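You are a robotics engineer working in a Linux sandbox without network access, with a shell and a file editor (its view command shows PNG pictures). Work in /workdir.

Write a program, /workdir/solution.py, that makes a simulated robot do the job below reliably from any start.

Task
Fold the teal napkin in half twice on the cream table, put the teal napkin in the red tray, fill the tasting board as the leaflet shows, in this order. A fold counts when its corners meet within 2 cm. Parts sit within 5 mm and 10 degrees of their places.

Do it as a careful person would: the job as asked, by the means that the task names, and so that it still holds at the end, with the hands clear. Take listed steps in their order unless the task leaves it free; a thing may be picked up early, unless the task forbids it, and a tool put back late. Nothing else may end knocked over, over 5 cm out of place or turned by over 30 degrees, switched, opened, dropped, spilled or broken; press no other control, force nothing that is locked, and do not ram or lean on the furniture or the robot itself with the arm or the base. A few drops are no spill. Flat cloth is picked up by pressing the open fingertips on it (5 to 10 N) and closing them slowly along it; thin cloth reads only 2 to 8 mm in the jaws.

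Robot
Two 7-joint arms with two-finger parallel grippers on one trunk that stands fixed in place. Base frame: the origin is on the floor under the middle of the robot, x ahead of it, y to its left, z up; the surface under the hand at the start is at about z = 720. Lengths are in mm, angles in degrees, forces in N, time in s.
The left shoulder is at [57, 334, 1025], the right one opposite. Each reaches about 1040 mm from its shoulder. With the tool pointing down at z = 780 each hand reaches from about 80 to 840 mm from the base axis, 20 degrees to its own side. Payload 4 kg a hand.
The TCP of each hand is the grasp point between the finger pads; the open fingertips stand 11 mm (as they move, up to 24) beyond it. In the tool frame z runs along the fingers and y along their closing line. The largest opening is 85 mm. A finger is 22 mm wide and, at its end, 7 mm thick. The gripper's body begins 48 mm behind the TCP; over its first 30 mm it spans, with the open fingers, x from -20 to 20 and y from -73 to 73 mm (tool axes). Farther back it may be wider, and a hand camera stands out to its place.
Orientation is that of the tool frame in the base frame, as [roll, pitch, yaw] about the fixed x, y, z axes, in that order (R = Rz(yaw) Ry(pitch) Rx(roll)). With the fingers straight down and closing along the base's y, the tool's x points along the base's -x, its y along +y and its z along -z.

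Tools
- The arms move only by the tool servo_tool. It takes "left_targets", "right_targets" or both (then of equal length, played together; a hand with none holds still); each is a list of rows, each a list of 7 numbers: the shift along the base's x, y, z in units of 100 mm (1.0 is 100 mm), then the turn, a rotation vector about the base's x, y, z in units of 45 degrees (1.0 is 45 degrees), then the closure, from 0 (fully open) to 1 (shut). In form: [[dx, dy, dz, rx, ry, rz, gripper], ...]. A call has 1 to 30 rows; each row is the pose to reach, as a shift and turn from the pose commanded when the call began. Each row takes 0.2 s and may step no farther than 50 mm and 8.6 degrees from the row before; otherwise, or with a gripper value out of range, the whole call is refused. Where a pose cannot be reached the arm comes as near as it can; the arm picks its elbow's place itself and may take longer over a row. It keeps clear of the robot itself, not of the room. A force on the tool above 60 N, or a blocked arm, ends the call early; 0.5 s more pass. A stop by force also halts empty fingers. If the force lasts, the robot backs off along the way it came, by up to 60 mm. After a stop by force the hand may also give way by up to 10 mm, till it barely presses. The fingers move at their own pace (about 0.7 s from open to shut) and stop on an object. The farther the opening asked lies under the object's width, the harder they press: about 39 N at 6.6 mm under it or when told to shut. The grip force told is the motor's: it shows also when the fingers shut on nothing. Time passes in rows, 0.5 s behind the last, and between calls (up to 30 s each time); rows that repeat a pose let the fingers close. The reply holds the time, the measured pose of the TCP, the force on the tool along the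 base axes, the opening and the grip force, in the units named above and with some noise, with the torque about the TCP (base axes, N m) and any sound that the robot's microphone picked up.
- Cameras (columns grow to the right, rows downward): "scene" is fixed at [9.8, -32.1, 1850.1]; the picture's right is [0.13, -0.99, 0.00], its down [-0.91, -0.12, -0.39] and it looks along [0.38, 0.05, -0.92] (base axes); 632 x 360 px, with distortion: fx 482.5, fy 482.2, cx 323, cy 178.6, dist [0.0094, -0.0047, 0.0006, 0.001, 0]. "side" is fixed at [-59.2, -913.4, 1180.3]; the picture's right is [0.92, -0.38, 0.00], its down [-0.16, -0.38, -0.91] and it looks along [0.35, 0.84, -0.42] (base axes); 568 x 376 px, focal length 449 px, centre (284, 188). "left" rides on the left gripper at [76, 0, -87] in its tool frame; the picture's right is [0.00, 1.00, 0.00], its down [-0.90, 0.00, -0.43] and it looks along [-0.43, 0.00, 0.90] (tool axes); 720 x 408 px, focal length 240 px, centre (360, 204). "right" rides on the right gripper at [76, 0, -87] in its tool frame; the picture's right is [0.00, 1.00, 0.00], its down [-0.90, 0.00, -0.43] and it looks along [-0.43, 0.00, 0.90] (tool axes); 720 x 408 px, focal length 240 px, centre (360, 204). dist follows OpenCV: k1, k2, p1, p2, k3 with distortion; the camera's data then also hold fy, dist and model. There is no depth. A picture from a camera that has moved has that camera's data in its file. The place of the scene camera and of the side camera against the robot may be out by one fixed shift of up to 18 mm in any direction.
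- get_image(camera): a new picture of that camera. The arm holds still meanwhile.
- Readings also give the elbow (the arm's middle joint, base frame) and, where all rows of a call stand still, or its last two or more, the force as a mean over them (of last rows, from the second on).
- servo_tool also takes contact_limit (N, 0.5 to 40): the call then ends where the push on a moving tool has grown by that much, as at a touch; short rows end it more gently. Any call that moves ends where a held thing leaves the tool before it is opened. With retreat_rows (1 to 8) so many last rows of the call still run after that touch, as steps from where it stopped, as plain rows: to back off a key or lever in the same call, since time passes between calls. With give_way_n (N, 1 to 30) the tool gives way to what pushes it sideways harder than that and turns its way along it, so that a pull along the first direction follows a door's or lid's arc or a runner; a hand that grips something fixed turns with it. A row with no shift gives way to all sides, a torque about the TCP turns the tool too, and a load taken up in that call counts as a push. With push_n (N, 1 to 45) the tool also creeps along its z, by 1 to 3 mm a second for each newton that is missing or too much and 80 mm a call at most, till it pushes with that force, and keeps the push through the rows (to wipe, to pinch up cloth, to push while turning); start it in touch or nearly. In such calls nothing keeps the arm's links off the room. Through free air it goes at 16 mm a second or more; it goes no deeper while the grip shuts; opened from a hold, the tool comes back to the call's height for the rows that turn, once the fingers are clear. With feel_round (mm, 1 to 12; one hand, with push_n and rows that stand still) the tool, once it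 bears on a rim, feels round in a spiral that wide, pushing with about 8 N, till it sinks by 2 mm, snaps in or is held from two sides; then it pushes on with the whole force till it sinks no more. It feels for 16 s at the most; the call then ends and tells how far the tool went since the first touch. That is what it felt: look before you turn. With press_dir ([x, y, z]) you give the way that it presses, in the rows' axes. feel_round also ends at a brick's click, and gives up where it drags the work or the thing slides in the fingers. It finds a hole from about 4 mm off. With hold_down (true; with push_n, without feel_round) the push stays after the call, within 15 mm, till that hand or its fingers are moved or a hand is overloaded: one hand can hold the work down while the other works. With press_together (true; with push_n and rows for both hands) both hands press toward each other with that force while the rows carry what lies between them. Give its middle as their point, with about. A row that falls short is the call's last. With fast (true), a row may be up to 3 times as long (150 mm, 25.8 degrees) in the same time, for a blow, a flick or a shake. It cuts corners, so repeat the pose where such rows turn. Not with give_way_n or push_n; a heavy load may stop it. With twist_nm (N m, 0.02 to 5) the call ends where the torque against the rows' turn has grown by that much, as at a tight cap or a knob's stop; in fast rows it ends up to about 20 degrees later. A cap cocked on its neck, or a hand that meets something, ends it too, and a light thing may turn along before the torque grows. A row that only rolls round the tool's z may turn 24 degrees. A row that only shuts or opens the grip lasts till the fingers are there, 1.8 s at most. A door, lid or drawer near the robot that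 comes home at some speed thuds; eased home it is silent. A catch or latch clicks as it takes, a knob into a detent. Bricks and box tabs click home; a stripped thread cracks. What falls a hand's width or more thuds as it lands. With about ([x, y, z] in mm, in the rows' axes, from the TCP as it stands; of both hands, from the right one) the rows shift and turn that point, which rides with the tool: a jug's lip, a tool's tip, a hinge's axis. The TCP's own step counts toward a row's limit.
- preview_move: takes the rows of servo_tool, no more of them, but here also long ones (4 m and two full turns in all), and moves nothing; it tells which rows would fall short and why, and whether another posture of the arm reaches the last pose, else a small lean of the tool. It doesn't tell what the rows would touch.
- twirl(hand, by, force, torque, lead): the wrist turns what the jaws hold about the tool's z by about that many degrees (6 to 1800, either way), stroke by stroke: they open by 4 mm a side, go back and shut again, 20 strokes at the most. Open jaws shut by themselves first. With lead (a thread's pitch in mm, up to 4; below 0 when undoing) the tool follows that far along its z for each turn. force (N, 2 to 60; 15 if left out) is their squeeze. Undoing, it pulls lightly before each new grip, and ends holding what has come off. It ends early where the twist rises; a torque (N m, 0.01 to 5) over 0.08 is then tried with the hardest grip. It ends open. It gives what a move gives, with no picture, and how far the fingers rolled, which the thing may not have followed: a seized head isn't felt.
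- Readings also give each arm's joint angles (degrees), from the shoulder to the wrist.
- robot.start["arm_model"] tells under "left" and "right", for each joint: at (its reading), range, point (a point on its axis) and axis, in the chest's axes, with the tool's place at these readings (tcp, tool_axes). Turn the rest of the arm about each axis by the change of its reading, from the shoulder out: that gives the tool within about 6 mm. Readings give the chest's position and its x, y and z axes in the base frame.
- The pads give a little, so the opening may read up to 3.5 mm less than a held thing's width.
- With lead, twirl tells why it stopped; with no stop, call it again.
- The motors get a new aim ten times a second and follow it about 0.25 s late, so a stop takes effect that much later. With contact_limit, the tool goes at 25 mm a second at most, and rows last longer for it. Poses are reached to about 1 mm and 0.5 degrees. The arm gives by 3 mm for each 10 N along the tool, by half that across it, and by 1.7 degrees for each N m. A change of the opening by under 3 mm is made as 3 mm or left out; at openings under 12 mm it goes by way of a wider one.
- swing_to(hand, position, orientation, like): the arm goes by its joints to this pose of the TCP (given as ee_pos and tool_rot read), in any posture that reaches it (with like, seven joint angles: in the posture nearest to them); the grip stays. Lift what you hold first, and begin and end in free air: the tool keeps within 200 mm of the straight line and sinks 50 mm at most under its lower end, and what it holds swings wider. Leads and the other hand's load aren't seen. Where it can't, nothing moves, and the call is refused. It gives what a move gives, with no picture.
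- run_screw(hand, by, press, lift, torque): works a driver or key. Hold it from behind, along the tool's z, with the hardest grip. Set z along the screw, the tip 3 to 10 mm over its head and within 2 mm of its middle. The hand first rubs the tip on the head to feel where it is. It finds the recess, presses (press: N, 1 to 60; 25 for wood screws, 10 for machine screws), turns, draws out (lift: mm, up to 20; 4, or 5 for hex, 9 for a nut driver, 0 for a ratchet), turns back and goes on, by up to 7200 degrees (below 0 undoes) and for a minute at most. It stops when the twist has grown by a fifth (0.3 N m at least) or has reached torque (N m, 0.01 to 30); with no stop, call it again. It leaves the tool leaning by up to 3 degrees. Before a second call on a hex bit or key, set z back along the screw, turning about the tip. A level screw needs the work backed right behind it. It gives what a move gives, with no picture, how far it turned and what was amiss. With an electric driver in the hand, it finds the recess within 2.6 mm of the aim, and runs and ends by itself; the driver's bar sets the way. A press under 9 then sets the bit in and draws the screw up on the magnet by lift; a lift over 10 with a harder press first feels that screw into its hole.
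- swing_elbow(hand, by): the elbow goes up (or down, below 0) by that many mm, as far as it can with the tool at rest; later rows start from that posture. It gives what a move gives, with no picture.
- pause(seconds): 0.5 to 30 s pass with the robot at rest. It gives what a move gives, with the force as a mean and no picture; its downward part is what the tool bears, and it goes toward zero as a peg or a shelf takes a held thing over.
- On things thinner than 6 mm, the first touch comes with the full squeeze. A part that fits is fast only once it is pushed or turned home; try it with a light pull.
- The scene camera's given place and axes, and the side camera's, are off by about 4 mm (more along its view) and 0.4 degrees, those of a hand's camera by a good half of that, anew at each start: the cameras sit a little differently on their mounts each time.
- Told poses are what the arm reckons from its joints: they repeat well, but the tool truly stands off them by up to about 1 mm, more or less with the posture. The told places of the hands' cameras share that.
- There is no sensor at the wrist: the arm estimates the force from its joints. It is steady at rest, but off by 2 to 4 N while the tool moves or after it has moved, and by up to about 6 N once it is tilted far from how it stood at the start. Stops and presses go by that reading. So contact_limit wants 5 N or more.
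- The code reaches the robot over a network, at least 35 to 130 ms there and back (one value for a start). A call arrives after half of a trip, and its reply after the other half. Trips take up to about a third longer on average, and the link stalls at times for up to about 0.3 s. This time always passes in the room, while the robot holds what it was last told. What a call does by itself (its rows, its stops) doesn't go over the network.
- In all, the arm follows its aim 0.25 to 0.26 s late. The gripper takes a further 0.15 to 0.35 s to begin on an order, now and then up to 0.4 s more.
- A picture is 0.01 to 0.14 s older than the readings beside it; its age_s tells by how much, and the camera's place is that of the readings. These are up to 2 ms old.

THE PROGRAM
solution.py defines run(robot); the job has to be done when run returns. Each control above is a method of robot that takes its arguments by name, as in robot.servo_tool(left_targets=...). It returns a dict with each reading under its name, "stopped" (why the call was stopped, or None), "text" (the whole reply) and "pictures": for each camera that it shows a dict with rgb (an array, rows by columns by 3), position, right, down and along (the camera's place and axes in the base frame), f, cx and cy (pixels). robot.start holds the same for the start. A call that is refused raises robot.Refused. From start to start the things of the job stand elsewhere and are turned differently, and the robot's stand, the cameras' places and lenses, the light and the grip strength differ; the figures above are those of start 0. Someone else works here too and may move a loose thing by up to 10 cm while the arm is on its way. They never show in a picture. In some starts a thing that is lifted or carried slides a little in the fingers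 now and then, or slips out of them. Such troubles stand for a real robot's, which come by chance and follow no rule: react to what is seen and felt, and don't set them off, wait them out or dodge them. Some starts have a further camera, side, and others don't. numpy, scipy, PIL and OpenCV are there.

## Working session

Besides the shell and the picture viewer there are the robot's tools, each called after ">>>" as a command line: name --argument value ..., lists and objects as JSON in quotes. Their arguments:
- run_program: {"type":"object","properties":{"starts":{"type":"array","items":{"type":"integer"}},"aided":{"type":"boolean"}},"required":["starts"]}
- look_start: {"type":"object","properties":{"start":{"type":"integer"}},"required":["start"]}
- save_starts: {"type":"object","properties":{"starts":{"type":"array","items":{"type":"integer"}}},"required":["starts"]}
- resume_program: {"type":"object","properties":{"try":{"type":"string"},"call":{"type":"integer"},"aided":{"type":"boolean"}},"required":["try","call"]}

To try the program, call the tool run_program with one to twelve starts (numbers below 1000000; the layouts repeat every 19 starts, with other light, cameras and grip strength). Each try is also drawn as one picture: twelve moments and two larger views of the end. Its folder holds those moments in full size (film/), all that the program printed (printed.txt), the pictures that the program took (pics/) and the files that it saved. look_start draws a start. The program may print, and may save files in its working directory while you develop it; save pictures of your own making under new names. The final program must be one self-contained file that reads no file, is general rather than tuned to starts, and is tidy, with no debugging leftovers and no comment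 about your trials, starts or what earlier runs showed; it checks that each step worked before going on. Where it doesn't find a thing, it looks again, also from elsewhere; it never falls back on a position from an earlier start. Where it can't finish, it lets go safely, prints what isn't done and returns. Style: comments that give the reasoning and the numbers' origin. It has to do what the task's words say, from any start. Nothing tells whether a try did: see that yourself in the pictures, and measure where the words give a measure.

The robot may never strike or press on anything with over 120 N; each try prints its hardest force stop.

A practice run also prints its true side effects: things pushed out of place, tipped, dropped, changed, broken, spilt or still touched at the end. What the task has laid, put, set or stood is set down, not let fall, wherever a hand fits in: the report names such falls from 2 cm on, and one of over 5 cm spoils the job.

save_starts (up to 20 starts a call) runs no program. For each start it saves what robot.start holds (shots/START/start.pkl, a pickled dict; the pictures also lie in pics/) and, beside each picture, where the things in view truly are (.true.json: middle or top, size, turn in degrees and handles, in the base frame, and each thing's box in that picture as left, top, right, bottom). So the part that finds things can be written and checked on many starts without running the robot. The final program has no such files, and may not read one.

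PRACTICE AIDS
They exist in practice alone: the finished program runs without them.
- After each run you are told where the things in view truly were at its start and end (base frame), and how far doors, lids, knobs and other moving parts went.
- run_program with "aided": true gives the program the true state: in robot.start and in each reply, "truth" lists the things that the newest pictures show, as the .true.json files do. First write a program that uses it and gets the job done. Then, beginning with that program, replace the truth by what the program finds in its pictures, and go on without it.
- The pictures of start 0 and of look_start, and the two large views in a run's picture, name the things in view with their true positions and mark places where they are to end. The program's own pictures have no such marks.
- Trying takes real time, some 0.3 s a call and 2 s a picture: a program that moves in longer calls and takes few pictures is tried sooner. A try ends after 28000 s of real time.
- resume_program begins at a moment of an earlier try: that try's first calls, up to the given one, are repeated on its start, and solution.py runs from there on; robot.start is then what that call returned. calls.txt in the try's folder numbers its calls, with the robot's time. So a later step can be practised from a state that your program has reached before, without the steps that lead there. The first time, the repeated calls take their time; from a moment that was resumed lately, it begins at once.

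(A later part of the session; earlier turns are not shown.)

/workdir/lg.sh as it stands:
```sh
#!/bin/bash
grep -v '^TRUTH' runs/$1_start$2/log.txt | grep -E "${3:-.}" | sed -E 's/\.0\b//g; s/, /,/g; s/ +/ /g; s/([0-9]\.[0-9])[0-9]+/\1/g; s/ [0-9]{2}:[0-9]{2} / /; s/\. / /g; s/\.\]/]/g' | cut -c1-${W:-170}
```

```bash
cd /workdir && cat src/b_room.py src/h_run.py src/f_tray.py src/d_outline.py
```

```text
# -------------------------------------------------------------------- room

TABLE = 720.0        # height of the table top
TIP = 24.0           # fingertips beyond the TCP at openings under 40 mm
FLAVOURS = ("vanilla", "strawberry", "chocolate")   # the leaflet's order, from left to right


class Box:
    """An upright prism on the table: a turned rectangle, its outline grown by `radius`, `height` mm tall."""

    def __init__(self, centre, yaw, size, height, radius=0.0):
        self.centre, self.yaw, self.size = np.array(centre[:2], float), float(yaw), np.array(size, float)
        self.height, self.radius = height, radius

    @property
    def axes(self):
        return np.array([heading(self.yaw), heading(self.yaw + 90)])

    def place(self, local):
        return self.centre + np.asarray(local, float) @ self.axes

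    def local(self, xy):
        return (np.asarray(xy, float)[..., :2] - self.centre) @ self.axes.T

    def corners(self):
        return self.place(np.array([[-1, -1], [1, -1], [1, 1], [-1, 1]]) * self.size / 2)

    def distance(self, points):
        """From places (x, y) to the footprint, below 0 inside it; from places (x, y, z) to the solid."""
        points = np.asarray(points, float)
        over = np.abs(self.local(points)) - self.size / 2
        flat = np.linalg.norm(np.maximum(over, 0), axis=-1) + np.minimum(over.max(-1), 0) - self.radius
        if points.shape[-1] == 2:
            return flat
        above = points[..., 2] - TABLE - self.height
        return np.where(above > 0, np.hypot(np.maximum(flat, 0), above), np.maximum(flat, above))


def hand_balls(pose):
    """Balls (centres, radii) that enclose a hand, with its camera and wrist."""
    half, reach = pose.opening / 2, tip_reach(pose.opening)
    balls = [(0, 0, z, 48) for z in (-100, -150, -200, -250, -310)]
    balls += [(76, 0, -87, 27), (55, 25, -195, 36), (55, -25, -195, 36), (-55, 0, -140, 25)]
    for side in (1, -1):
        balls += [(x, side * (half + 3.5), reach - z, 5) for x in (-6, 6) for z in (5, 15, 25)]
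        balls += [(0, side * (half + 12), reach - 45, 15), (0, side * (0.5 * half + 33), reach - 65, 17),
                  (0, side * (0.2 * half + 46), -68, 20)]
    balls = np.array(balls, float)
    return pose.p + balls[:, :3] @ pose.axes.T, balls[:, 3]


def hands_gap(one, other):
    (p, r), (q, s) = hand_balls(one), hand_balls(other)
    return float(np.min(np.linalg.norm(p[:, None] - q, axis=2) - r[:, None] - s))


class Room:
    """What is known to stand on the table."""

    def __init__(self):
        self.table = None
        self.things = {}            # name: Box
        self.slots = dict(SLOTS)    # the pegs that are still in the rack

    @property
    def near_edge(self):
        """The x of the table's edge on the robot's side."""
        return self.table.corners()[0, 0]

    def solids(self, without=()):
        solids = []
        for name, box in self.things.items():
            if name == "leaflet":
                # It leans back, so it is taken as a flight of steps.
                for i in range(8):
                    step = Box(box.place([box.size[0] * i / 16, 0]), box.yaw, box.size * [1 - i / 8, 1], 0)
                    step.height = box.height * (i + 1) / 8
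                    solids.append(step)
            elif name == "tray" and name not in without:
                solids += [Box(box.place(112 * heading(90 * k)), box.yaw + 90 * k, (6, 226), box.height) for k in range(4)]
            elif name not in without:
                solids.append(box)
        return solids

    def gap(self, points, without=()):
        return np.min([np.full(np.shape(points)[:-1], 999.0)] + [box.distance(points) for box in self.solids(without)], axis=0)

    def hand_gap(self, pose, without=()):
        centres, radii = hand_balls(pose)
        wall = self.table.corners()[1, 0] - centres[:, 0]
        return float(np.min(np.minimum(self.gap(centres, without), wall) - radii))


class Job:
    """The arms, the room, and the moves that need both."""

    def __init__(self, arms, room):
        self.arms, self.room = arms, room
        self.loads = {}   # for a hand that carries a part: how far that hangs below the TCP, and its radius

    def leaning(self, hand, point, beyond, yaw, opening, level=False):
        """The pose that has `point` on its axis, `beyond` mm past the TCP, and leans only as far as reach needs.

        With `level` it leans about the closing line alone, so that both fingertips stay equally high.
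        """
        way = unit(self.arms.overreach(hand, Pose(point + beyond * UP, yaw))[:2])
        if level:
            way = heading(yaw) * np.sign(heading(yaw) @ way)
        for degrees in range(0, 46, 3):
            pose = Pose(point, yaw, way * degrees, opening)
            pose.p = point - beyond * pose.axes[:, 2]
            if self.arms.reaches(hand, pose):
                break
        return pose

    def fingertips_at(self, hand, point, yaw, opening, level=False):
        return self.leaning(hand, point, TIP, yaw, opening, level)

    def in_reach(self, hand, pose):
        """The pose, leaning about its fingertips if the arm could not reach it otherwise."""
        if self.arms.reaches(hand, pose):
            return pose
        return self.fingertips_at(hand, pose.p + TIP * pose.axes[:, 2], pose.yaw, pose.opening)

    def camera_over(self, hand, xy, height, yaw):
        """A pose whose camera is `height` above the table and has xy in the middle of what the fingers leave free."""
        # The camera is 76 mm to the side of the TCP and 87 mm above it; that middle is 9 degrees off the tool's axis.
        return self.leaning(hand, at(xy + (76 - 0.15 * height) * heading(yaw), TABLE), height - 87, yaw, FULL_OPEN)

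    def gap(self, hand, pose, without=()):
        """A pose's clearance from the room and, less a margin, from the other hand."""
        return min(self.room.hand_gap(pose, without), hands_gap(pose, self.arms.pose(OTHER[hand])) - 20)

    def route(self, hand, goal, without=()):
        """The way up, across and down to `goal`, high enough for the hand and for its load."""
        now, (below, load_radius) = self.arms.pose(hand), self.loads.get(hand, (0.0, 0.0))
        if hand in self.loads:
            goal = goal.but(opening=now.opening)
        start, end = now.but(p=at(now.p, 0), opening=goal.opening), goal.but(p=at(goal.p, 0))
        way = [start.towards(end, t) for t in np.linspace(0, 1, 25)]
        centres, radii = map(np.concatenate, zip(*map(hand_balls, way)))
        centres = np.concatenate([centres, [pose.p - below * UP for pose in way]])
        radii = np.concatenate([radii, np.full(len(way), load_radius)])
        height = max(now.p[2], goal.p[2])
        while height < 1080 and np.min(self.room.gap(centres + height * UP, without) - radii) < 15:
            height += 10
        start, end = (pose.shifted(height * UP) for pose in (start, end))
        if hand not in self.loads:
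            start, end = (pose if self.arms.wrist_bend(hand, pose) < 105 else pose.but(lean=(0, 0)) for pose in (start, end))
        return [pose.shifted(-self.arms.overreach(hand, pose)) for pose in (start, end)] + [goal]

    def travel(self, hand, goal, without=()):
        """Goes to `goal`; if the other hand is idle and near the way, that one is parked first."""
        start, end, goal = self.route(hand, goal, without)
        other = self.arms.pose(OTHER[hand])
        if OTHER[hand] not in self.loads and other.opening > 30 and other.p[2] > TABLE + 120:
            if min(hands_gap(pose, other) for pose in (start.towards(end, 0.5), end, goal)) < 70:
                self.park(OTHER[hand])
        self.go({hand: [start, end, goal]}, step=32 if hand in self.loads else 45)

    def go(self, ways, **options):
        stopped = self.arms.move(ways, **options)
        if stopped:
            raise Setback(stopped)

    @staticmethod
    def retry(action, recover, times=3):
        for attempt in range(times):
            try:
                if attempt:
                    recover()
                return action()
            except Setback as why:
                dbg.log('SETBACK', why)  #D
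                reason = str(why)
        raise GiveUp(reason)

    def lift(self, hand):
        """Takes a hand straight up, out of whatever it was at; unless it has a load, it opens a little first."""
        now = self.arms.pose(hand)
        if hand not in self.loads:
            now.opening = min(max(self.arms.width(hand) + 15, now.opening), FULL_OPEN)
            self.arms.move({hand: now}, rest=2)
        if now.p[2] < TABLE + 180:
            self.arms.move({hand: now.shifted(70 * UP)}, step=20)

    def straighten(self, hand):
        """Brings an arm that is in free air to its usual posture, with the elbow up."""
        side = 1 if hand == "left" else -1
        self.arms.call("swing_to", hand=hand, position=[340, side * 400 - 70, 1050], orientation=[180, 0, -90 * side],
                       like=[0, 20, -10, 90, 5, 70, 80])
        self.arms.unwrap_yaw(hand)

    def view(self, hand, xy, height, yaw):
        self.travel(hand, self.camera_over(hand, xy, height, yaw))
        return self.arms.picture(hand)

    def park(self, hand):
        """Takes a hand up and to its own side, out of the other arm's way and of its camera's view."""
        side = 1 if hand == "left" else -1
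        goal = Pose([340, side * 400 - 70, 1050], side * 90)
        if norm(self.arms.pose(hand).p - goal.p) > 20 and self.arms.move({hand: self.route(hand, goal)}, step=45):
            self.lift(hand)
            self.straighten(hand)


# --------------------------------------------------------------------- job

def run(robot):
    job = Job(Arms(robot), Room())
    scout = Scout(job)
    tray, parts, undone = Tray(job, scout), Parts(job, scout), []

    def attempt(what, action):
        try:
            action()
            dbg.log('DONE', what, job.arms.reply['clock'], dbg.now())  #D
            return True
        except GiveUp as why:
            undone.append(f"{what}: {why}")
            dbg.log('GIVEUP', undone[-1])  #D
            return False

    def make_room():
        napkin.centre = scout.survey().centre
        napkin.choose_spot()
        tray.clear_away(napkin.work_area(), napkin.centre)

    def set_tasters_aside():
        try:
            parts.clear_away(napkin.spot)
        finally:
            parts.put_back()

    napkin = Napkin(job, tray, None)
    if attempt("the whole job", make_room):
        if dbg.var('napkin', 1):  #D
         attempt("clearing the table", set_tasters_aside)
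         if attempt("folding the napkin", napkin.fold_twice):
            attempt("putting the napkin in the tray", lambda: job.retry(napkin.into_tray, lambda: job.lift("right")))
        attempt("putting the tray back", lambda: tray.put_back(napkin.centre))
        if dbg.var('board', 1):  #D
         attempt("filling the board", lambda: undone.extend(parts.fill()))
        for hand in HANDS:
            attempt(f"clearing the {hand} hand", lambda: job.park(hand))
    dbg.truth('END', 'scene')  #D
    print("Not done: " + "; ".join(undone) if undone else "The job is done.")


class Tray:
    """Slides the tray out of the napkin's way and back again, with the right hand."""

    def __init__(self, job, scout):
        self.job, self.arms, self.room, self.scout = job, job.arms, job.room, scout
        self.moved, self.turned = np.zeros(2), 0.0   # by the robot; what someone else does to it is not undone
        self.touched = False   # whether a hand or the napkin may have moved it since it was last seen

    def look(self):
        self.job.park("left")
        old = self.room.things["tray"]
        if not self.scout.spot("tray", [self.job.view("right", old.centre, 370, -90)], old.centre, 25, 8):
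            self.scout.search("tray")
        new = self.room.things["tray"]
        if self.touched:
            self.moved, self.turned = self.moved + new.centre - old.centre, self.turned + new.yaw - old.yaw
        self.touched = False
        return new

    def slide(self, by, turn, napkin):
        """Shuts the fingers on the middle of a wall that is handy and far from the napkin, and draws the tray along."""
        tray, options = self.room.things["tray"], []
        for k in range(4):
            out = heading(tray.yaw + 90 * k)
            place = tray.centre + 112 * out
            yaw = self.arms.allowed_yaw("right", place, bearing(out) + 90, 180, self.arms.middle_yaw("right", place) + 40)
            pose = self.job.fingertips_at("right", at(place, TABLE + 8), yaw, 30.0)
            end = pose.turned(turn).shifted(at(by + 112 * (heading(bearing(out) + turn) - out), 0))
            cost = 3 * norm(pose.lean) + max(190 - norm(place - napkin), 0) + 0.05 * norm(place - self.arms.SHOULDER["right"][:2])
            options.append((cost + 100 * (not self.arms.reaches("right", end)), pose, end))
        pose, end = min(options, key=lambda option: option[0])[1:]
        self.job.travel("right", pose.shifted(30 * UP))
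        self.touched = True
        self.job.go({"right": pose}, step=6, contact_limit=10)
        self.job.go({"right": pose.but(opening=0.0)}, rest=3)
        self.arms.move({"right": end.but(opening=0.0)}, step=25)
        now = self.arms.pose("right").but(opening=30.0)
        self.arms.move({"right": now}, rest=2)
        tray.centre, tray.yaw, self.moved, self.turned = tray.centre + by, tray.yaw + turn, self.moved + by, self.turned + turn
        self.job.go({"right": now.shifted(70 * UP)})

    def bring(self, need, napkin):
        """Slides the tray until the shift and the turn that `need` gives are small; tells whether it had to."""
        for attempt in range(4):
            self.look()
            by, turn = need()
            if norm(by) < 20 + 5 * attempt and abs(turn) < 12:
                return attempt > 0
            try:
                self.slide(by, turn, napkin)
            except Setback as why:
                dbg.log('SETBACK', why)  #D
                self.job.lift("right")
        raise GiveUp("the tray would not slide to its place")

    def put_back(self, napkin):
        self.bring(lambda: (-self.moved, -self.turned), napkin)

    def clear_away(self, area, napkin):
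        """Takes a short shift that keeps the tray on the table, in easy reach, and 110 mm or at least 45 mm from an area."""
        def need():
            tray, shifts = self.room.things["tray"], lattice(np.arange(-250, 151, 10), np.arange(-450, 1, 10), [0])[:, :2]
            rim = tray.place(frames((230, 230), [0], 0, 9)[:, :2] * 1.02)
            rims, far = rim + shifts[:, None], np.maximum(tray.centre[0] + shifts[:, 0] - 570, 0)
            overhang = np.maximum(self.room.table.distance(rims).max(1) - max(self.room.table.distance(rim).max(), -20), 0)
            gap = area.distance(rims).min(1)
            near = 4 * np.maximum(45 - gap, 0) + np.maximum(110 - gap, 0)
            return shifts[np.argmin(np.linalg.norm(shifts, axis=1) + 2 * (near + far) + 30 * overhang)], 0.0

        return self.bring(need, napkin)

    def keep_clear(self, area, outline):
        """Clears the tray away again if the picture of the napkin shows red in the area; tells whether it did."""
        places = area.place(lattice(*(np.arange(-half - 25, half + 26, 10) for half in area.size / 2), [0])[:, :2])
        red = outline.view.sample(np.column_stack([places, np.full(len(places), TABLE + 12)])[None], outline.view.shade("red"))
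        slid = red.sum() > 8 and self.clear_away(area, outline.centre)
        self.touched |= self.room.things["tray"].distance(outline.points).min() < 0
        return slid


# ------------------------------------------------------------------ napkin

SIDE = 310.0          # the napkin's edge
STAND = (150.0, 740.0)   # x and z of the front edge of the robot's own stand
PINCH_FORCE = 8.0     # within the 5 to 10 N that pick cloth up
PINCH_OPENING = 46.0  # flat cloth needs this much room between the fingers to buckle into a ridge
HEM_DEPTH = 15.0      # pinch this far in from a hem: half a finger's width and 4 mm
FREE_CORNER = (33.0, PINCH_OPENING)   # depth along the bisector and opening at which both fingertips stand on cloth
HEAP_CORNER = (18.0, 34.0)            # the same for a corner of the heap, where other layers begin close behind it
LAYER = 0.7           # what each thickness of cloth adds to the reading of the shut jaws


class Corner:
    """A convex corner of an outline: its legs' directions and straight lengths, and by how much its tip is missing."""

    def __init__(self, p, legs, lengths, blunt=0.0):
        self.p, self.legs, self.lengths, self.blunt = p, legs, lengths, blunt
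        self.inward = unit(legs[0] + legs[1])
        self.angle = float(np.degrees(np.arccos(np.clip(legs[0] @ legs[1], -1, 1))))

    def misses(self, xy):
        """By how many degrees the better leg misses a place."""
        way = unit(xy[:2] - self.p)
        return float(np.degrees(np.arccos(np.clip(max(leg @ way for leg in self.legs), -1, 1))))


class Outline:
    """The napkin as seen from above in one picture, taken as lying at height z."""

    def __init__(self, view, room, z=TABLE + 1):
        self.view, self.corners, self.points, self.area, self.whole = view, [], np.zeros((0, 2)), 0.0, False
        seen = view.clear > 0
        if "rack" in room.things:   # the spoons are teal too, and so are their pictures on the leaflet
            seen &= ~view.covered_by(room.things["rack"]) & ~view.covered_by(room.things["leaflet"], slanted=True)
        # Traced at three times the picture's size, the edge is good to a fraction of a pixel.
        teal = np.where(seen, view.teal - 0.15 * (view.logs[..., 1] < np.log(55)), 0)   # black is noisy
        large = cv2.resize(teal.astype(np.float32), None, fx=3, fy=3, interpolation=cv2.INTER_LINEAR)
        mask = cv2.morphologyEx((large > 0.24).astype(np.uint8), cv2.MORPH_OPEN, np.ones((5, 5)))
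        mask = cv2.morphologyEx(mask, cv2.MORPH_CLOSE, np.ones((5, 5)))
        contour = max(cv2.findContours(mask, cv2.RETR_EXTERNAL, cv2.CHAIN_APPROX_NONE)[0], key=cv2.contourArea, default=None)
        if contour is None or cv2.contourArea(contour) < 9 * 250:
            return
        pixels = (contour[:, 0] - 1) / 3
        places = ndimage.gaussian_filter1d(view.on_plane(pixels, z), 1.5, axis=0, mode="wrap")
        # At a spacing of 1 mm an index is a length.
        run = np.concatenate([[0], np.cumsum(np.linalg.norm(np.diff(places, axis=0), axis=1))])
        along = np.arange(0, min(run[-1], 4000))
        self.points = np.stack([np.interp(along, run, places[:, k]) for k in (0, 1)], 1)
        inside = ndimage.binary_erosion(seen, iterations=3)[tuple(np.round(pixels[:, ::-1]).astype(int).T)]
        self.real = np.interp(along, run, inside) > 0.99   # False where the view ends rather than the napkin
        moments = cv2.moments(self.points.astype(np.float32))
        self.area, self.whole = moments["m00"], bool(self.real.all())
        self.centre = np.array([moments["m10"], moments["m01"]]) / self.area
        self.corners = self._find_corners(20, 4)
        # Where a tip is curled up, the corner shows only in the longer straight hems that lead to it.
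        for corner in self._find_corners(50, 18):
            near = [c for c in self.corners if norm(c.p - corner.p) < 30]
            if corner.angle < 108 and min(corner.lengths) > 65 and all(c.angle > 105 for c in near):
                self.corners = [c for c in self.corners if c not in near] + [corner]

    def _find_corners(self, leg, skip):
        """The corners between legs of at least that length, which are taken to begin `skip` mm from the tip."""
        points, count, corners = self.points, len(self.points), []
        back, ahead = np.roll(points, leg, 0) - points, np.roll(points, -leg, 0) - points
        winding = np.sign(np.sum(points[:, 0] * np.roll(points[:, 1], -1) - points[:, 1] * np.roll(points[:, 0], -1)))
        cross = winding * (ahead[:, 0] * back[:, 1] - ahead[:, 1] * back[:, 0])
        angle = np.degrees(np.arctan2(cross, np.sum(ahead * back, 1))) % 360
        lowest = ndimage.minimum_filter1d(angle + 1e-6 * np.arange(count), leg + 1, mode="wrap")
        for i in np.flatnonzero((angle < 140) & (angle + 1e-6 * np.arange(count) <= lowest)):
            if not self.real[np.arange(i - leg, i + leg) % count].all():
                continue
            lines, lengths = [], []
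            for way in (1, -1):
                run = points[(i + way * np.arange(min(330, count // 2))) % count]
                length = leg
                while length + 5 < len(run) and self.line(run[skip:length + 5])[2] < 1.8 + length / 70:
                    length += 5
                lines.append(self.line(run[skip:min(length, skip + 41)]))
                lengths.append(norm(run[min(length, len(run) - 1)] - run[0]))
            (p, u, _), (q, v, _) = lines
            crossing = p + u * ((q - p) @ perp(v)) / (u @ perp(v)) if abs(u @ perp(v)) > 0.2 else points[i]
            place = crossing if norm(crossing - points[i]) < skip + 4 else points[i]
            corners.append(Corner(place, (u, v), lengths, float(np.linalg.norm(points - place, axis=1).min())))
        return corners

    @staticmethod
    def line(run):
        """Middle, direction and largest deviation of the line through a run of points."""
        middle = run.mean(0)
        way = np.linalg.svd(run - middle, full_matrices=False)[2][0]
        way = way * np.sign(way @ (run[-1] - run[0]))
        return middle, way, float(np.abs((run - middle) @ perp(way)).max())

    def corner_near(self, xy, within):
        near = [c for c in self.corners if norm(c.p - xy) < within]
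        return min(near, key=lambda c: norm(c.p - xy) + 0.2 * abs(c.angle - 90), default=None)

    def corner_like(self, corner, within):
        """The corner that another view showed, even if the cloth has been drawn or turned a little since."""
        near = [c for c in self.corners if norm(c.p - corner.p) < (within if c.inward @ corner.inward > 0.75 else 25)]
        return min(near, key=lambda c: norm(c.p - corner.p) + 0.5 * abs(c.angle - corner.angle) - 0.3 * min(*c.lengths, 50), default=None)

    def rectangle(self):
        """The smallest rectangle round the outline."""
        centre, size, yaw = cv2.minAreaRect(self.points.astype(np.float32))
        return Box(centre, yaw, size, 0)

    def square(self, yaw):
        """If the napkin lies flat, its corners: near right, far right, far left, near left as seen along `yaw`."""
        box = self.rectangle()
        box = Box(box.centre, yaw + wrap(box.yaw - yaw, 90), (SIDE, SIDE), 0)
        corners = [self.corner_near(p, 32) for p in box.corners()]
        if None in corners or not self.whole or self.area < 0.87 * SIDE ** 2:
            return None
        sides = [norm(a.p - b.p) for a, b in zip(corners, corners[1:] + corners[:1])]
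        return corners if min(sides) > SIDE - 30 and max(c.angle for c in corners) < 108 else None

    def edge_towards(self, inside, way):
        """Where the ray from a place inside the outline leaves it."""
        offsets = self.points - inside
        on_ray = offsets[(np.abs(offsets @ perp(way)) < 6) & (offsets @ way > 0)]
        return inside + way * np.median(on_ray @ way)
```

```bash
cd /workdir && cat fs.py && python3 fs.py 064 && cat src/g_parts.py
```

```text
"""fs.py RUN starts: compact story of the folds"""
import sys,re,ast,numpy as np,itertools
run=sys.argv[1]
import glob
starts=sys.argv[2:] or sorted([d.split('start')[-1] for d in glob.glob(f'runs/{run}_start*')],key=int)
for s in starts:
    out=[]; on=False; L=open(f'runs/{run}_start{s}/log.txt').read().split('\n'); n=0
    for i,l in enumerate(L):
        if l.startswith('FLAT'): on=True; out.append('\n  F'+l.split()[1].split('.')[0]); n=0
        if not on: continue
        m=re.match(r'\s*([\d.]+) #\d+ (\w+) (\[\[.*\]\]) d .* top ([\d.]+)',l)
        if m:
            o=np.array(ast.literal_eval(m[3])); D=sorted(np.linalg.norm(o[a]-o[b]) for a,b in itertools.combinations(range(4),2))
            v=f'{D[-1]:.0f}' if D[-1]<120 else (f'{D[0]:.0f},{D[1]:.0f}' if D[1]<120 else 'flat')
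            z=''
            if m[2]=='hang': z='z'+'/'.join(str(k) for k in o[:,2]-o[:,2].min())
            if m[2]=='pinched' and D[1]<120: z='L%.0f/%.0f'%tuple(d for d in (np.linalg.norm(o[a]-o[(a+1)%4]) for a in range(4)) if d>120)
            if m[2]=='look':
                r=re.search(r'\[\s*([\d.]+)\s+([\d.]+)\s*\]',L[i+1]); z=f'[{float(r[1]):.0f}x{float(r[2]):.0f}]t{int(float(m[4]))-720}' if r else ''
            if m[2] in('stage','open'): z='L%.0f/%.0f'%tuple(d for d in (np.linalg.norm(o[a]-o[(a+1)%4]) for a in range(4)) if d>120)
            if m[2] not in('dipped','staged','END') and v!='flat': out.append(f'{m[2][:4]} {v}{z}')
            if m[2]=='dragged' and D[-1]>120: out.append('\n   ')
        elif re.match(r'\s+(pinched|again|lifted|l \d)',l): out.append(re.sub(r'\s+',' ',l.strip()).replace('pinched ','P').replace('again ','A').replace('lifted ','U').replace('l ','').replace(' r ','|'))
        elif l.startswith(('SETB','GIVE','STOP','TEXT')): out.append(l[:60])
        elif l.startswith('DONE folding'): out.append('\n   ')
        elif 'pinch right' in l: out.append('p'+l.split(' w ')[1].split()[0])
    print(s,*out)
3819
3820 
  F304 P4.0/2|4.0/6 A1.9/27|1.9/26 U1.9/27|1.9/28 hang 22,25z16/7/4/0 1.9/26|1.9/27 drag 6,19 
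    look 6,19[319x157]t14 crea 6,18 look 6,15[156x315]t14 P5.6/5|66.4/0 A4.5/9|66.4/0 A4.8/5|66.4/0 A2.9/26|66.4/0 stag 4,13L297/307 open 4,13L297/307 P2.9/27|2.9/12 stag 10,25L244/274 open 16,23L255/284 P2.9/27|2.4/26 stag 23,60L210/275 pinc 23,60L210/275 U2.9/27|2.4/26 hang 72z29/56/54/0 2.9/27|2.4/27 drag 69 look 69[196x176]t19 
    look 69[196x176]t19 look 68[198x176]t19 p1.9 spin 62 half 66 draw 73 look 73[193x182]t25 look 74[195x183]t26
3825
3827 
  F387 P5.9/5|5.6/4 A3.6/5|2.3/6 A2.0/30|2.0/30 U2.0/30|2.0/31 hang 16,25z0/1/3/6 2.0/31|2.0/31 drag 6,6 
    look 6,6[315x158]t9 crea 6,6 look 6,7[159x314]t10 P8.5/30|54.0/0 A10.4/28|54.0/0 A10.8/31|54.0/0 A11.2/31|54.0/0 stag 6,6L305/297 open 6,6L304/296 P10.8/31|2.9/27 stag 6,8L260/253 open 6,8L261/253 P10.8/31|2.9/30 stag 6,6L255/249 open 6,6L255/249 P10.8/31|3.2/26 stag 4,6L250/245 pinc 4,6L250/245 U10.8/31|3.2/26 hang 48z4/18/7/0 11.2/31|3.2/25 drag 26 look 26[162x175]t16 
    look 26[162x174]t16 look 26[161x171]t16 p2.9 spin 21 half 21 draw 20 look 20[164x166]t33
3831
3832 
  F262 P2.0/27|4.4/5 A2.0/28|2.4/6 A2.0/28|2.0/28 U2.0/28|2.0/28 hang 4,19z6/7/0/3 2.0/28|2.0/28 drag 2,2 
    look 2,2[317x159]t6 crea 2,2 look 2,3[160x316]t6 P2.9/28|66.0/0 stag 2,3L290/293 open 2,3L290/293 P2.9/28|4.4/9 stag 4,4L248/254 open 4,4L250/255 P2.9/27|4.0/17 stag 4,4L246/250 pinc 4,4L246/250 U2.9/28|4.0/17 hang 21z8/8/0/2 2.9/27|4.0/18 drag 9 look 9[160x164]t11 
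    look 9[160x163]t11 look 9[162x160]t11 A85.1/0|4.0/5 A85.1/0|4.8/3 A85.1/0|2.9/28 p2.9 spin 10 half 8 draw 8 look 8[162x161]t27 look 8[161x161]t27
3833 
  F250 P2.0/35|2.0/37 U2.0/34|2.0/38 hang 5,10z4/5/0/2 2.0/34|2.0/37 drag 4,9 
    look 4,9[316x158]t9 crea 4,10 look 4,9[157x313]t9 P2.8/38|54.4/0 stag 4,9L289/289 open 4,9L289/289 P2.8/38|2.8/33 stag 5,10L238/239 open 4,10L242/243 P2.8/38|2.8/26 stag 6,9L223/225 open 5,11L225/225 P2.8/38|3.2/38 stag 5,10L219/221 pinc 5,10L219/221 U2.8/38|3.2/37 hang 23z2/8/0/4 2.8/37|3.2/38 drag 7 look 8[162x158]t12 
    look 8[162x158]t12 look 9[162x157]t12 p2.0 spin 10 half 15 draw 14 look 15[159x168]t26 SETBACK stopped in row 5 (left hand): the force on the tool 
3834 
  F305 P1.9/42|1.9/42 U1.9/41|1.9/42 hang 9,16z6/9/1/0 1.9/42|1.9/42 drag 7,8 
    look 7,8[318x158]t7 crea 7,8 look 7,8[156x317]t7 P4.3/13|66.5/0 A4.3/13|66.5/0 A6.5/6|66.5/0 A2.9/42|66.5/0 stag 5,13L279/290 P2.9/41|2.4/31 stag 4,25L204/227 open 4,24L212/235 P2.9/42|2.9/42 stag 3,23L215/237 pinc 3,23L215/237 U2.9/42|2.9/42 hang 33z19/29/0/18 2.9/42|2.9/42 drag 30 look 29[176x165]t33 
    look 29[175x165]t33 look 29[176x164]t34 A85.2/0|1.9/42 p1.9 spin 30 half 27 draw 27 look 27[176x159]t27
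3836 
  F324 P2.1/24|2.1/24 U2.1/24|2.1/24 hang 18,20z4/10/0/2 2.1/24|2.1/24 drag 2,14 
    look 1,15[316x159]t15 crea 1,15 look 1,15[158x315]t15 P3.3/23|54.0/0 stag 1,13L278/282 open 1,13L278/282 P3.3/23|3.3/24 stag 1,13L254/260 open 1,14L256/263 P3.3/23|2.7/18 stag 1,15L240/250 open 2,16L241/252 P3.3/24|3.6/20 stag 6,18L226/244 pinc 6,18L226/244 U3.3/23|3.3/20 hang 32z11/22/0/2 3.3/23|3.3/21 drag 18 look 18[157x168]t26 
    look 18[157x167]t26 look 24[164x154]t25 A85.2/0|3.6/7 A85.2/0|4.8/3 A85.2/0|3.6/8 p3.3 spin 24 half 13 draw 14 look 13[160x160]t43 look 13[161x159]t33 look 12[160x159]t33 GIVEUP putting the napkin in the tray: the napkin lies on th
3841 
  F351 P6.0/3|1.9/24 A3.6/4|1.9/24 A3.6/4|1.9/24 A3.1/4|1.9/24 U2.4/2|1.9/24 hang 9,15z1/4/7/0 2.4/3|1.9/24 drag 2,13 
    look 2,14[313x157]t15 crea 2,14 look 2,13[156x312]t15 P7.6/15|66.0/0 A6.8/18|66.0/0 A6.8/18|66.0/0 A2.4/7|66.0/0 stag 2,10L291/294 open 2,10L289/293 P2.4/7|4.0/6 stag 5,16L234/249 open 5,16L236/251 P2.4/7|3.1/24 stag 4,16L235/248 pinc 4,16L235/248 U2.4/7|3.1/24 hang 34z0/9/16/0 2.4/7|3.1/24 drag 24 look 24[162x168]t15 
    look 24[161x169]t15 look 24[169x160]t15 p1.9 spin 27 half 36 draw 40 look 40[188x162]t22 look 39[187x163]t21
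3842 
  F381 P1.9/35|1.9/37 U1.9/35|1.9/37 hang 24,26z11/10/3/0 1.9/35|1.9/37 drag 7,15 
    look 6,15[317x158]t13 crea 7,15 look 6,14[159x315]t13 P3.0/31|54.3/0 stag 8,20L266/287 open 8,20L266/287 P3.0/30|2.7/36 stag 10,20L206/231 open 9,20L219/242 P3.0/30|2.7/27 stag 19,19L202/233 open 19,20L205/236 P3.0/31|2.7/31 stag 19,19L202/234 pinc 19,19L202/234 U3.0/31|2.7/32 hang 55z39/42/26/0 3.0/30|2.7/31 drag 48 look 48[169x183]t25 
    look 48[168x182]t25 look 50[184x169]t25 A85.1/0|2.7/37 p2.7 spin 49 half 48 draw 53 look 54[178x184]t34 look 54[176x183]t30
3847


# ----------------------------------------------------------- tasting board

class Parts:
    """Moves the tasters and pegs with the left hand."""

    TASTER_GRIP = 43.0   # TCP above a taster's foot: the pads then hold its rim and stay clear of the board
    WELL_DEPTH = 14.0

    def __init__(self, job, scout):
        self.job, self.arms, self.room, self.scout = job, job.arms, job.room, scout
        self.taken = None   # the pose in which the held part was taken
        self.foot = None    # its lower end, in the tool's axes
        self.seated = {}    # what is in the board, with its place in the board's axes

    # ---- handling

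    def foot_place(self):
        pose = self.arms.pose("left")
        return pose.p + pose.axes @ self.foot

    def with_foot_at(self, point, turn):
        pose = self.taken.turned(turn)
        return pose.but(p=point - pose.axes @ self.foot)

    def roomiest(self, poses, without):
        """Of some poses, the nearest one that has room enough."""
        def merit(pose):
            turn = abs(pose.yaw - self.arms.yaw["left"])
            return min(self.room.hand_gap(pose, without), 12) - 0.02 * turn - 0.1 * norm(pose.lean) - norm(self.arms.overreach("left", pose))
        return max(poses, key=merit)

    def yaws(self, place):
        return self.arms.middle_yaw("left", place) + np.arange(-140, 141, 10)

    def holds(self):
        """Empty jaws either reach their opening without force, or are shut."""
        if self.arms.squeeze("left") < 1.2 or self.arms.width("left") < 1.5:
            self.job.loads.pop("left", None)
        return "left" in self.job.loads

    def carry(self, goal, without=()):
        self.job.travel("left", goal, without)
        if not self.holds():
            raise Setback("the part slipped from the fingers")

    def grasp(self, pose, foot, width, opening, radius):
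        """Goes down round a part, shuts the jaws to `opening`, and lifts the part clear of its hole."""
        self.job.go({"left": pose.shifted(32 * UP)}, step=30)
        self.job.go({"left": pose}, step=5, contact_limit=10)
        self.job.go({"left": pose.but(opening=opening)}, rest=3)
        self.taken = self.arms.pose("left")
        self.foot = self.taken.axes.T @ (foot - self.taken.p) * [1, 0, 1]   # the jaws have centred it
        dbg.part('gripped', self)  #D
        if self.arms.width("left") < width + 3:
            self.job.loads["left"] = (norm(self.foot), radius)
        if not self.holds():
            raise Setback("the fingers missed the part")
        self.job.go({"left": self.taken.shifted(28 * UP)}, step=10)

    def release(self, opening):
        """Lets go, rises, and gives the picture from there."""
        now = self.arms.pose("left").but(opening=opening)
        self.job.loads.pop("left", None)
        self.arms.move({"left": now}, rest=3)
        self.arms.move({"left": [now.shifted(15 * UP), now.shifted(55 * UP)]}, step=16)
        dbg.part('released')  #D
        return self.arms.picture("left")

    def lower(self, mouth, turn, depth, force=7):
        """Lowers the part at a place until it bears or is that deep; gives how far below the place its foot has come."""
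        above = self.with_foot_at(mouth + 6 * UP, turn)
        self.job.go({"left": above}, step=16)
        self.job.go({"left": above})   # a second go takes out what the first fell short by
        dbg.part('above', self, mouth)  #D
        self.arms.move({"left": above.shifted(-(depth + 6) * UP)}, step=2.5, contact_limit=force)
        dbg.part('lowered', self, mouth)  #D
        if not self.holds():
            raise Setback("the part slipped from the fingers")
        return mouth[2] - self.foot_place()[2]

    def feel_in(self, mouth):
        """Feels round for the hole that the part has missed; gives the same as `lower`."""
        self.arms.play({"left": [self.arms.pose("left")] * 3}, push_n=8, press_dir=[0, 0, -1], feel_round=4)
        dbg.part('felt', self, mouth); dbg.log(self.arms.reply['text'][:200])  #D
        return mouth[2] - self.foot_place()[2]

    def bare_places(self, without=()):
        """Places on the table round the board, and how far each is from the nearest thing or edge."""
        places = self.room.things["board"].place(lattice(np.arange(-90, 270, 10), np.arange(-200, 210, 10), [0])[:, :2])
        return places, np.minimum(self.room.gap(places, without), -self.room.table.distance(places))

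    # ---- board

    def board_place(self, local, height=BOARD_TOP):
        return at(self.room.things["board"].place(local), TABLE + height)

    def find_board(self):
        """Finds the board anew; what is in it has moved with it."""
        self.scout.search("board")
        board = self.room.things["board"]
        view = self.job.view("left", board.centre, 250 + self.job.loads.get("left", (0,))[0] / 2, 180)
        seen = [(local, place[:2]) for local, place in self.scout.holes(view) if local not in self.seated.values()]
        if seen:
            board.centre = board.centre + np.median([place - board.place(local) for local, place in seen], axis=0)
        for name, local in self.seated.items():
            self.room.things[name].centre = board.place(local)
        dbg.found('board', board, len(seen))  #D

    # ---- tasters

    def taster_top(self, name):
        """Finds the hole in the top of the taster that the hand hovers over."""
        view = self.arms.picture("left")
        box = self.scout.confirm(name, view)
        top = view.hole(at(box.centre, TABLE + TASTER_TOP), PEGS["wafer"].bore, 8)
        if top is None:
            raise Setback(f"the {name} taster's top is not to be seen")
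        return top[:2]

    def take_taster(self, name):
        def grip(xy, yaw):
            return self.job.leaning("left", at(xy, TABLE + self.TASTER_GRIP), 0, yaw, 70.0, level=True)

        if self.holds():
            return
        centre = self.room.things[name].centre
        pose = self.roomiest([grip(centre, yaw) for yaw in self.yaws(centre)], [name])
        self.job.travel("left", pose.shifted(85 * UP))
        centre = self.room.things[name].centre = self.taster_top(name)
        dbg.aim(name + ' taster', centre)  #D
        self.grasp(grip(centre, pose.yaw), at(centre, TABLE), 49.5, 45.0, 28)

    def over(self, name, foot, height):
        """Carries the held taster to above a place, turned so that the jaws have room to open; gives that turn."""
        poses = [self.with_foot_at(foot, yaw - self.taken.yaw).but(opening=62.0) for yaw in self.yaws(foot)]
        turn = self.roomiest(poses, [name]).yaw - self.taken.yaw
        self.carry(self.with_foot_at(foot + height * UP, turn), [name])
        return turn

    def stand(self, name, area=None):
        """Stands the held taster on the nearest free place, well away from an area if one is given."""
        places, free = self.bare_places([name])
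        merit = np.minimum(free, 62) - 0.01 * np.linalg.norm(places - self.foot_place()[:2], axis=1)
        foot = at(places[np.argmax(merit + (np.minimum(area.distance(places) - 130, 0) if area else 0))], TABLE)
        self.lower(foot, self.over(name, foot, 25), 12)
        self.room.things[name].centre = foot[:2]
        self.release(64.0)

    def clear_away(self, area):
        """Moves the tasters that are near an area of the table to free places on the left."""
        def set_aside(name):
            self.take_taster(name)
            self.stand(name, area)

        for name in sorted(FLAVOURS, key=lambda name: -self.room.things[name].centre[1]):
            if area.distance(self.room.things[name].centre) < 78:
                self.job.park("right")
                self.job.retry(lambda: set_aside(name), lambda: self.recover(name))

    def seat_taster(self, name):
        self.take_taster(name)
        mouth = self.board_place(WELLS[name])
        turn = self.over(name, mouth - 10 * UP, 60)
        # The taster hides its well, but the board's edges show whether that is still in its place.
        board = self.room.things["board"]
        rating = rate([self.arms.picture("left")], model("board"), board.centre[None], board.yaw)[0]
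        dbg.log('  board there %.2f' % rating)  #D
        if rating < 0.2:
            raise Setback("the board was not where it had been")
        depth = self.lower(mouth, turn, self.WELL_DEPTH + 10)
        if depth < 6:
            depth = self.feel_in(mouth)
        if depth < 6:
            self.job.lift("left")
            self.stand(name)
            raise Setback(f"the {name} taster would not go into its well")
        box = self.room.things[name]
        box.centre = mouth[:2]
        top = self.release(62.0).hole(mouth + (TASTER_TOP - self.WELL_DEPTH) * UP, PEGS["wafer"].bore)
        dbg.log('  top', None if top is None else (top - mouth).round(1))  #D
        if top is None:
            raise Setback(f"the {name} taster does not sit in its well")
        box.height, self.seated[name] = box.height + BOARD_TOP - self.WELL_DEPTH, WELLS[name]

    # ---- pegs

    def take_peg(self, kind):
        """Takes the peg of that kind that is nearest to the hand's camera, with the jaws on its flat faces."""
        if self.holds():
            return
        peg, slot = PEGS[kind], min((y for y, other in self.room.slots.items() if other == kind), default=None)
        if slot is None:
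            raise GiveUp(f"no {kind} is left in the rack")

        def grip():
            rack = self.room.things["rack"]
            foot = at(rack.place((0, slot)), TABLE + RACK_FLOOR)
            return self.job.leaning("left", foot + (peg.length - 4) * UP, 0, rack.yaw + 90, 28.0, level=True), foot

        self.job.travel("left", self.job.in_reach("left", grip()[0].shifted(110 * UP)))
        self.scout.confirm("rack", self.arms.picture("left"))
        dbg.aim(kind, grip()[1])  #D
        self.grasp(*grip(), peg.thickness, peg.squeeze_to, 15)
        del self.room.slots[slot]

    def find_foot(self, kind, mouth, turn):
        """Holds the peg over bare table near a place, and measures where its end is, at the height taken for it."""
        places, free = self.bare_places()
        background = places[np.argmax(np.minimum(free, 45) - 0.02 * np.linalg.norm(places - mouth[:2] - [100, 0], axis=1))]
        pose = self.with_foot_at(at(background, max(mouth[2] + 35, TABLE + 80)), turn)
        foot = pose.p + pose.axes @ self.foot
        sight = foot - pose.p - pose.axes @ HAND_CAMERA
        self.carry(pose.shifted(at(sight[:2] * (foot[2] - TABLE) / sight[2], 0)))
        foot = self.arms.picture("left").peg_end(self.foot_place(), PEGS[kind].end)
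        if foot is None:
            raise Setback(f"the {kind}'s end is not to be seen")
        dbg.part('foot %s w %.1f' % ((foot - self.foot_place())[:2].round(1), dbg.band), self)  #D
        pose = self.arms.pose("left")
        self.foot = pose.axes.T @ (foot - pose.p)

    def insert(self, kind, name, local, height):
        """Takes a peg and sets it into the hole at that place of the board and that height."""
        peg, board, mouth = PEGS[kind], self.room.things["board"], self.board_place(local, height)
        self.take_peg(kind)
        turn = board.yaw + 90 - self.taken.yaw
        for attempt in range(3):
            self.find_foot(kind, mouth, turn)
            self.carry(self.with_foot_at(mouth + 35 * UP, turn))
            found = self.arms.picture("left").hole(mouth, peg.bore)
            dbg.log('  hole', None if found is None else (found - mouth).round(1), round(dbg.contrast, 2))  #D
            if found is None:
                raise Setback(f"the hole for the {kind} is not to be seen")
            # A wafer would break if it were driven home, so it is let go just short of the bottom.
            depth = self.lower(found, turn, peg.depth - 3, 5) if kind == "wafer" else self.lower(found, turn, peg.depth + 10)
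            if depth < 6 and attempt:
                depth = self.feel_in(found)
            if depth >= 6:
                break
            # It has touched beside the hole, which tells its true length below the fingers.
            self.foot = self.foot + self.arms.pose("left").axes.T @ (min(depth, 0) * UP)
        else:
            raise Setback(f"the {kind} would not go into its hole")
        view, foot = self.release(24.0), height - peg.depth
        # A peg may lean in its hole, which moves its upper part by some millimetres.
        leans = found[:2] + lattice(range(-8, 9, 2), range(-8, 9, 4), [0])[:, :2]
        rating = rate([view], [(kind, peg_points(kind, (0, 0), foot))], leans, board.yaw).max()
        dbg.log('  stands %.2f' % rating)  #D
        if rating < 0.3:
            raise Setback(f"the {kind} does not stand in its hole")
        self.room.things[name] = Box(found, board.yaw, (peg.thickness, peg.width), foot + peg.length)
        self.seated[name] = local

    # ---- all

    def recover(self, source):
        """Gets the hand clear, and finds the part's source again if it was lost."""
        holding = self.holds()
        dbg.part('LOST' if not holding else 'recover')  #D
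        self.job.lift("left")
        if not holding:
            self.scout.search(source)

    def put_back(self):
        """Sets a part that could not be placed down where it was taken."""
        if self.holds():
            self.job.lift("left")
            self.carry(self.taken.shifted(45 * UP))
            self.arms.move({"left": self.taken}, step=3, contact_limit=6)
            self.release(self.arms.width("left") + 15)
        elif self.arms.pose("left").p[2] < TABLE + 90:
            self.job.lift("left")

    def fill(self):
        """Goes through the leaflet's steps in their order; gives what was left undone."""
        def into_board(local, kind):
            name = f"{kind} in hole {list(HOLES).index(local) + 1}"
            return name, "rack", partial(self.insert, kind, name, local, BOARD_TOP)

        def wafer(flavour):
            if flavour not in self.seated:
                raise GiveUp("its taster is not in the board")
            self.insert("wafer", "wafer in " + flavour, WELLS[flavour], BOARD_TOP - self.WELL_DEPTH + TASTER_TOP)

        def recover(source):
            self.recover(source)
            self.find_board()

        pegs, undone = [into_board(local, kind) for local, kind in HOLES.items()], []
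        steps = pegs[:1] + [(name + " taster", name, partial(self.seat_taster, name)) for name in FLAVOURS]
        steps += [("wafer in " + name, "rack", partial(wafer, name)) for name in FLAVOURS] + pegs[1:]
        self.job.park("right")
        for name, source, action in steps:
            dbg.log('STEP', name, self.arms.reply['clock']); dbg.limit(dbg.cap2)  #D
            try:
                self.job.retry(action, partial(recover, source), 4)
            except GiveUp as why:
                undone.append(f"{name}: {why}")
                dbg.log('GIVEUP', undone[-1])  #D
                self.put_back()
        return undone
```

```bash
cd /workdir && W=330 ./lg.sh 064 3831 | tail -22; ls runs/064_start3831; tail -8 runs/064_start3831/calls.txt | cut -c1-600
```

```text
532.5 #286 AIM spoon [ 0.2 -2.4]
 537.3 gripped foot [547.6 253.6 727 ] true [547 256 727] tilt 0 yaw -86 w 2.7 36.6 F [-1 2 1]
 540.8 foot [-0.8 1.4] w 4 foot [459.9 258.4 800.4] true [459 260 801] tilt 0 yaw -90 w 2.7 36.6 F [0 2 0]
 hole [-0.1 -1.3 0 ] 0.4
 544.6 above foot [359.7 297.3 745.8] to mouth [-0.2 0.8 5.8] true [361 298 746] tilt 0 yaw -90 w 2.7 36.6 F [ 1 2 -1]
 547.4 lowered foot [360.3 296.3 725.9] to mouth [ 0.4 -0.2 -14.1] true [361 297 726] tilt 0 yaw -90 w 2.7 36.3 F [-2 1 -1]
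 550.6 released true [356 298 726] tilt 6 yaw -90 w 24 0.1 F [-1 1 -2]
 stands 1.0
STEP spoon in hole 4 550.6
 found rack 0.9 [544 294] err [-0.4 -2.1] -1
552.9 #302 AIM spoon [-0.4 -2.1]
 559.2 gripped foot [544 293.9 727 ] true [544 296 727] tilt 0 yaw -86 w 2.7 36.1 F [-0 2 1]
 563.8 foot [-1.2 0.9] w 4.2 foot [461.3 178.5 800.9] true [460 181 800] tilt 0 yaw -90 w 2.7 35.6 F [ 0 3 -0]
 hole [-0.1 -1.5 0 ] 0.4
 567.6 above foot [358.6 216.2 745.4] to mouth [-1.2 -0.1 5.4] true [360 218 745] tilt 0 yaw -90 w 2.7 36.7 F [-1 2 -0]
 570.2 lowered foot [359.5 216.6 726 ] to mouth [ -0.3 0.3 -14 ] true [361 218 726] tilt 0 yaw -90 w 2.7 36.1 F [-1 2 1]
 573.8 released true [357 216 725] tilt 6 yaw -90 w 24 0 F [-1 2 -2]
 stands 1.0
DONE filling the board 573.8 44:27
DONE clearing the left hand 576.3 44:29
DONE clearing the right hand 576.3 44:29
576.3 #318 END [[602,190,743],[664,-58,727],[366,-139,721],[479,147,723]] d 256 309 308 132 x 405 276 top 770 open 0.6
calls.txt
film
film.png
log.txt
pics
printed.txt
solution.py
311 566.8 s servo_tool
312 567.6 s servo_tool
313 570.2 s servo_tool
314 572.2 s servo_tool
315 573.8 s servo_tool
316 573.9 s get_image
317 576.3 s servo_tool
318 576.4 s get_image
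```

```bash
cd /workdir && W=260 ./lg.sh 064 3836 | grep -n -A22 "DONE folding" | cut -c1-260; cat pk.py pt.py | head -60
```

```text
92:DONE folding the napkin 491.6 47:38
93- found tray 1.0 [ 568 -569] err [0.2 0.8] 0.2
94-496.9 #225 look [[416,-246,726],[426,-248,721],[411,-239,721],[410,-243,728]] d 11 17 8 7 x 10 18 top 746 open 0.2
95- area 0.2 True [157.3 166.9] [([415,-90],97,[149,138],0),([410,-243],96,[161,151],2),([574,-243],91,[99,25],2),([553,-95],102,[138,143],1)]
96-510.2 #232 look [[330,-214,722],[333,-227,707],[337,-211,719],[333,-209,723]] d 20 20 6 6 x 8 24 top 745 open 0.2
97- area 0.2 True [164.5 154.2] [([330,-208],92,[151,152],2),([319,-363],116,[39,151],3),([455,-371],112,[138,103],0),([481,-237],95,[149,139],1)]
98-510.2 #232 staged [[330,-214,722],[333,-227,707],[337,-211,719],[333,-209,723]] d 20 20 6 6 x 8 24 top 745 open 0.2
99- turn -99 left -3 [ 0 -4]
100- wad l 85.2/0 r 4.5/5
101- again l 85.2/0 r 3.6/7
102- wad l 85.2/0 r 3.6/7
103- again l 85.2/0 r 4.8/3
104- wad l 85.2/0 r 4.8/3
105- again l 85.2/0 r 3.6/8
106- pinch right [ 441.7 -361.3 743.8] -144 [-1 2] op 41 w 3.3 6.8
107-544.7 #241 spine [[330,-237,724],[330,-251,710],[335,-235,721],[332,-233,725]] d 20 20 5 5 x 6 24 top 756 open 0.2
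108-549.1 #243 half [[431,-431,722],[428,-439,721],[435,-428,721],[433,-427,722]] d 9 13 2 4 x 5 13 top 782 open 0.2
109-551.5 #245 drawn [[492,-517,731],[486,-524,725],[494,-515,727],[493,-514,731]] d 11 12 4 3 x 5 14 top 764 open 0.2
110- found tray 0.9 [ 567 -568] err [-0.7 1.7] -0.2
111-561.1 #253 look [[536,-535,730],[529,-543,725],[538,-535,726],[537,-534,730]] d 12 12 4 1 x 4 13 top 763 open 0.2
112- area 0.2 True [160.1 159.8] [([534,-534],99,[53,151],2),([502,-686],86,[134,153],2),([685,-562],92,[149,139],1),([654,-706],104,[142,152],5)]
113- nudge [ 39 -49] -1
114- found tray 0.9 [ 552 -527] err [-0.2 2 ] -0
"""pictures of logged tags: pk.py RUN TAG[,TAG] [-n LAST] starts... -> prints files"""
import sys,re,glob
def files(run,s,tags):
    d=f'runs/{run}_start{s}'; calls=[l.split() for l in open(d+'/calls.txt')]
    pics=[f for f in sorted(glob.glob(d+'/pics/*.png'),key=lambda f:int(f.split('/')[-1].split('_')[0])) if '/000_' not in f]
    gi=[c for c in calls if c[-1]=='get_image']; off=len(gi)-len(pics); out=[]
    for l in open(d+'/log.txt'):
        m=re.match(r'\s*([\d.]+) (?:#\d+ )?(\w+)',l)
        if m and m[2] in tags:
            cand=[i for i,c in enumerate(gi) if float(c[1])<float(m[1])+0.8]
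            out.append(pics[cand[-1]-off])
    return out
if __name__=='__main__':
    a=sys.argv[3:]; n=None
    if '-n' in a: i=a.index('-n'); n=int(a[i+1]); del a[i:i+2]
    for s in a:
        f=files(sys.argv[1],s,sys.argv[2].split(','))
        print(*(f[-n:] if n else f))
import sys,glob
def near(run,s,t):
    d=f'runs/{run}_start{s}'; calls=[l.split() for l in open(d+'/calls.txt')]
    pics=[f for f in sorted(glob.glob(d+'/pics/*.png'),key=lambda f:int(f.split('/')[-1].split('_')[0])) if '/000_' not in f]
    gi=[c for c in calls if c[-1]=='get_image']; off=len(gi)-len(pics)
    return [pics[i-off] for i,c in enumerate(gi) if t[0]<float(c[1])<t[1]]
print(*near(sys.argv[1],sys.argv[2],(float(sys.argv[3]),float(sys.argv[4]))))
```

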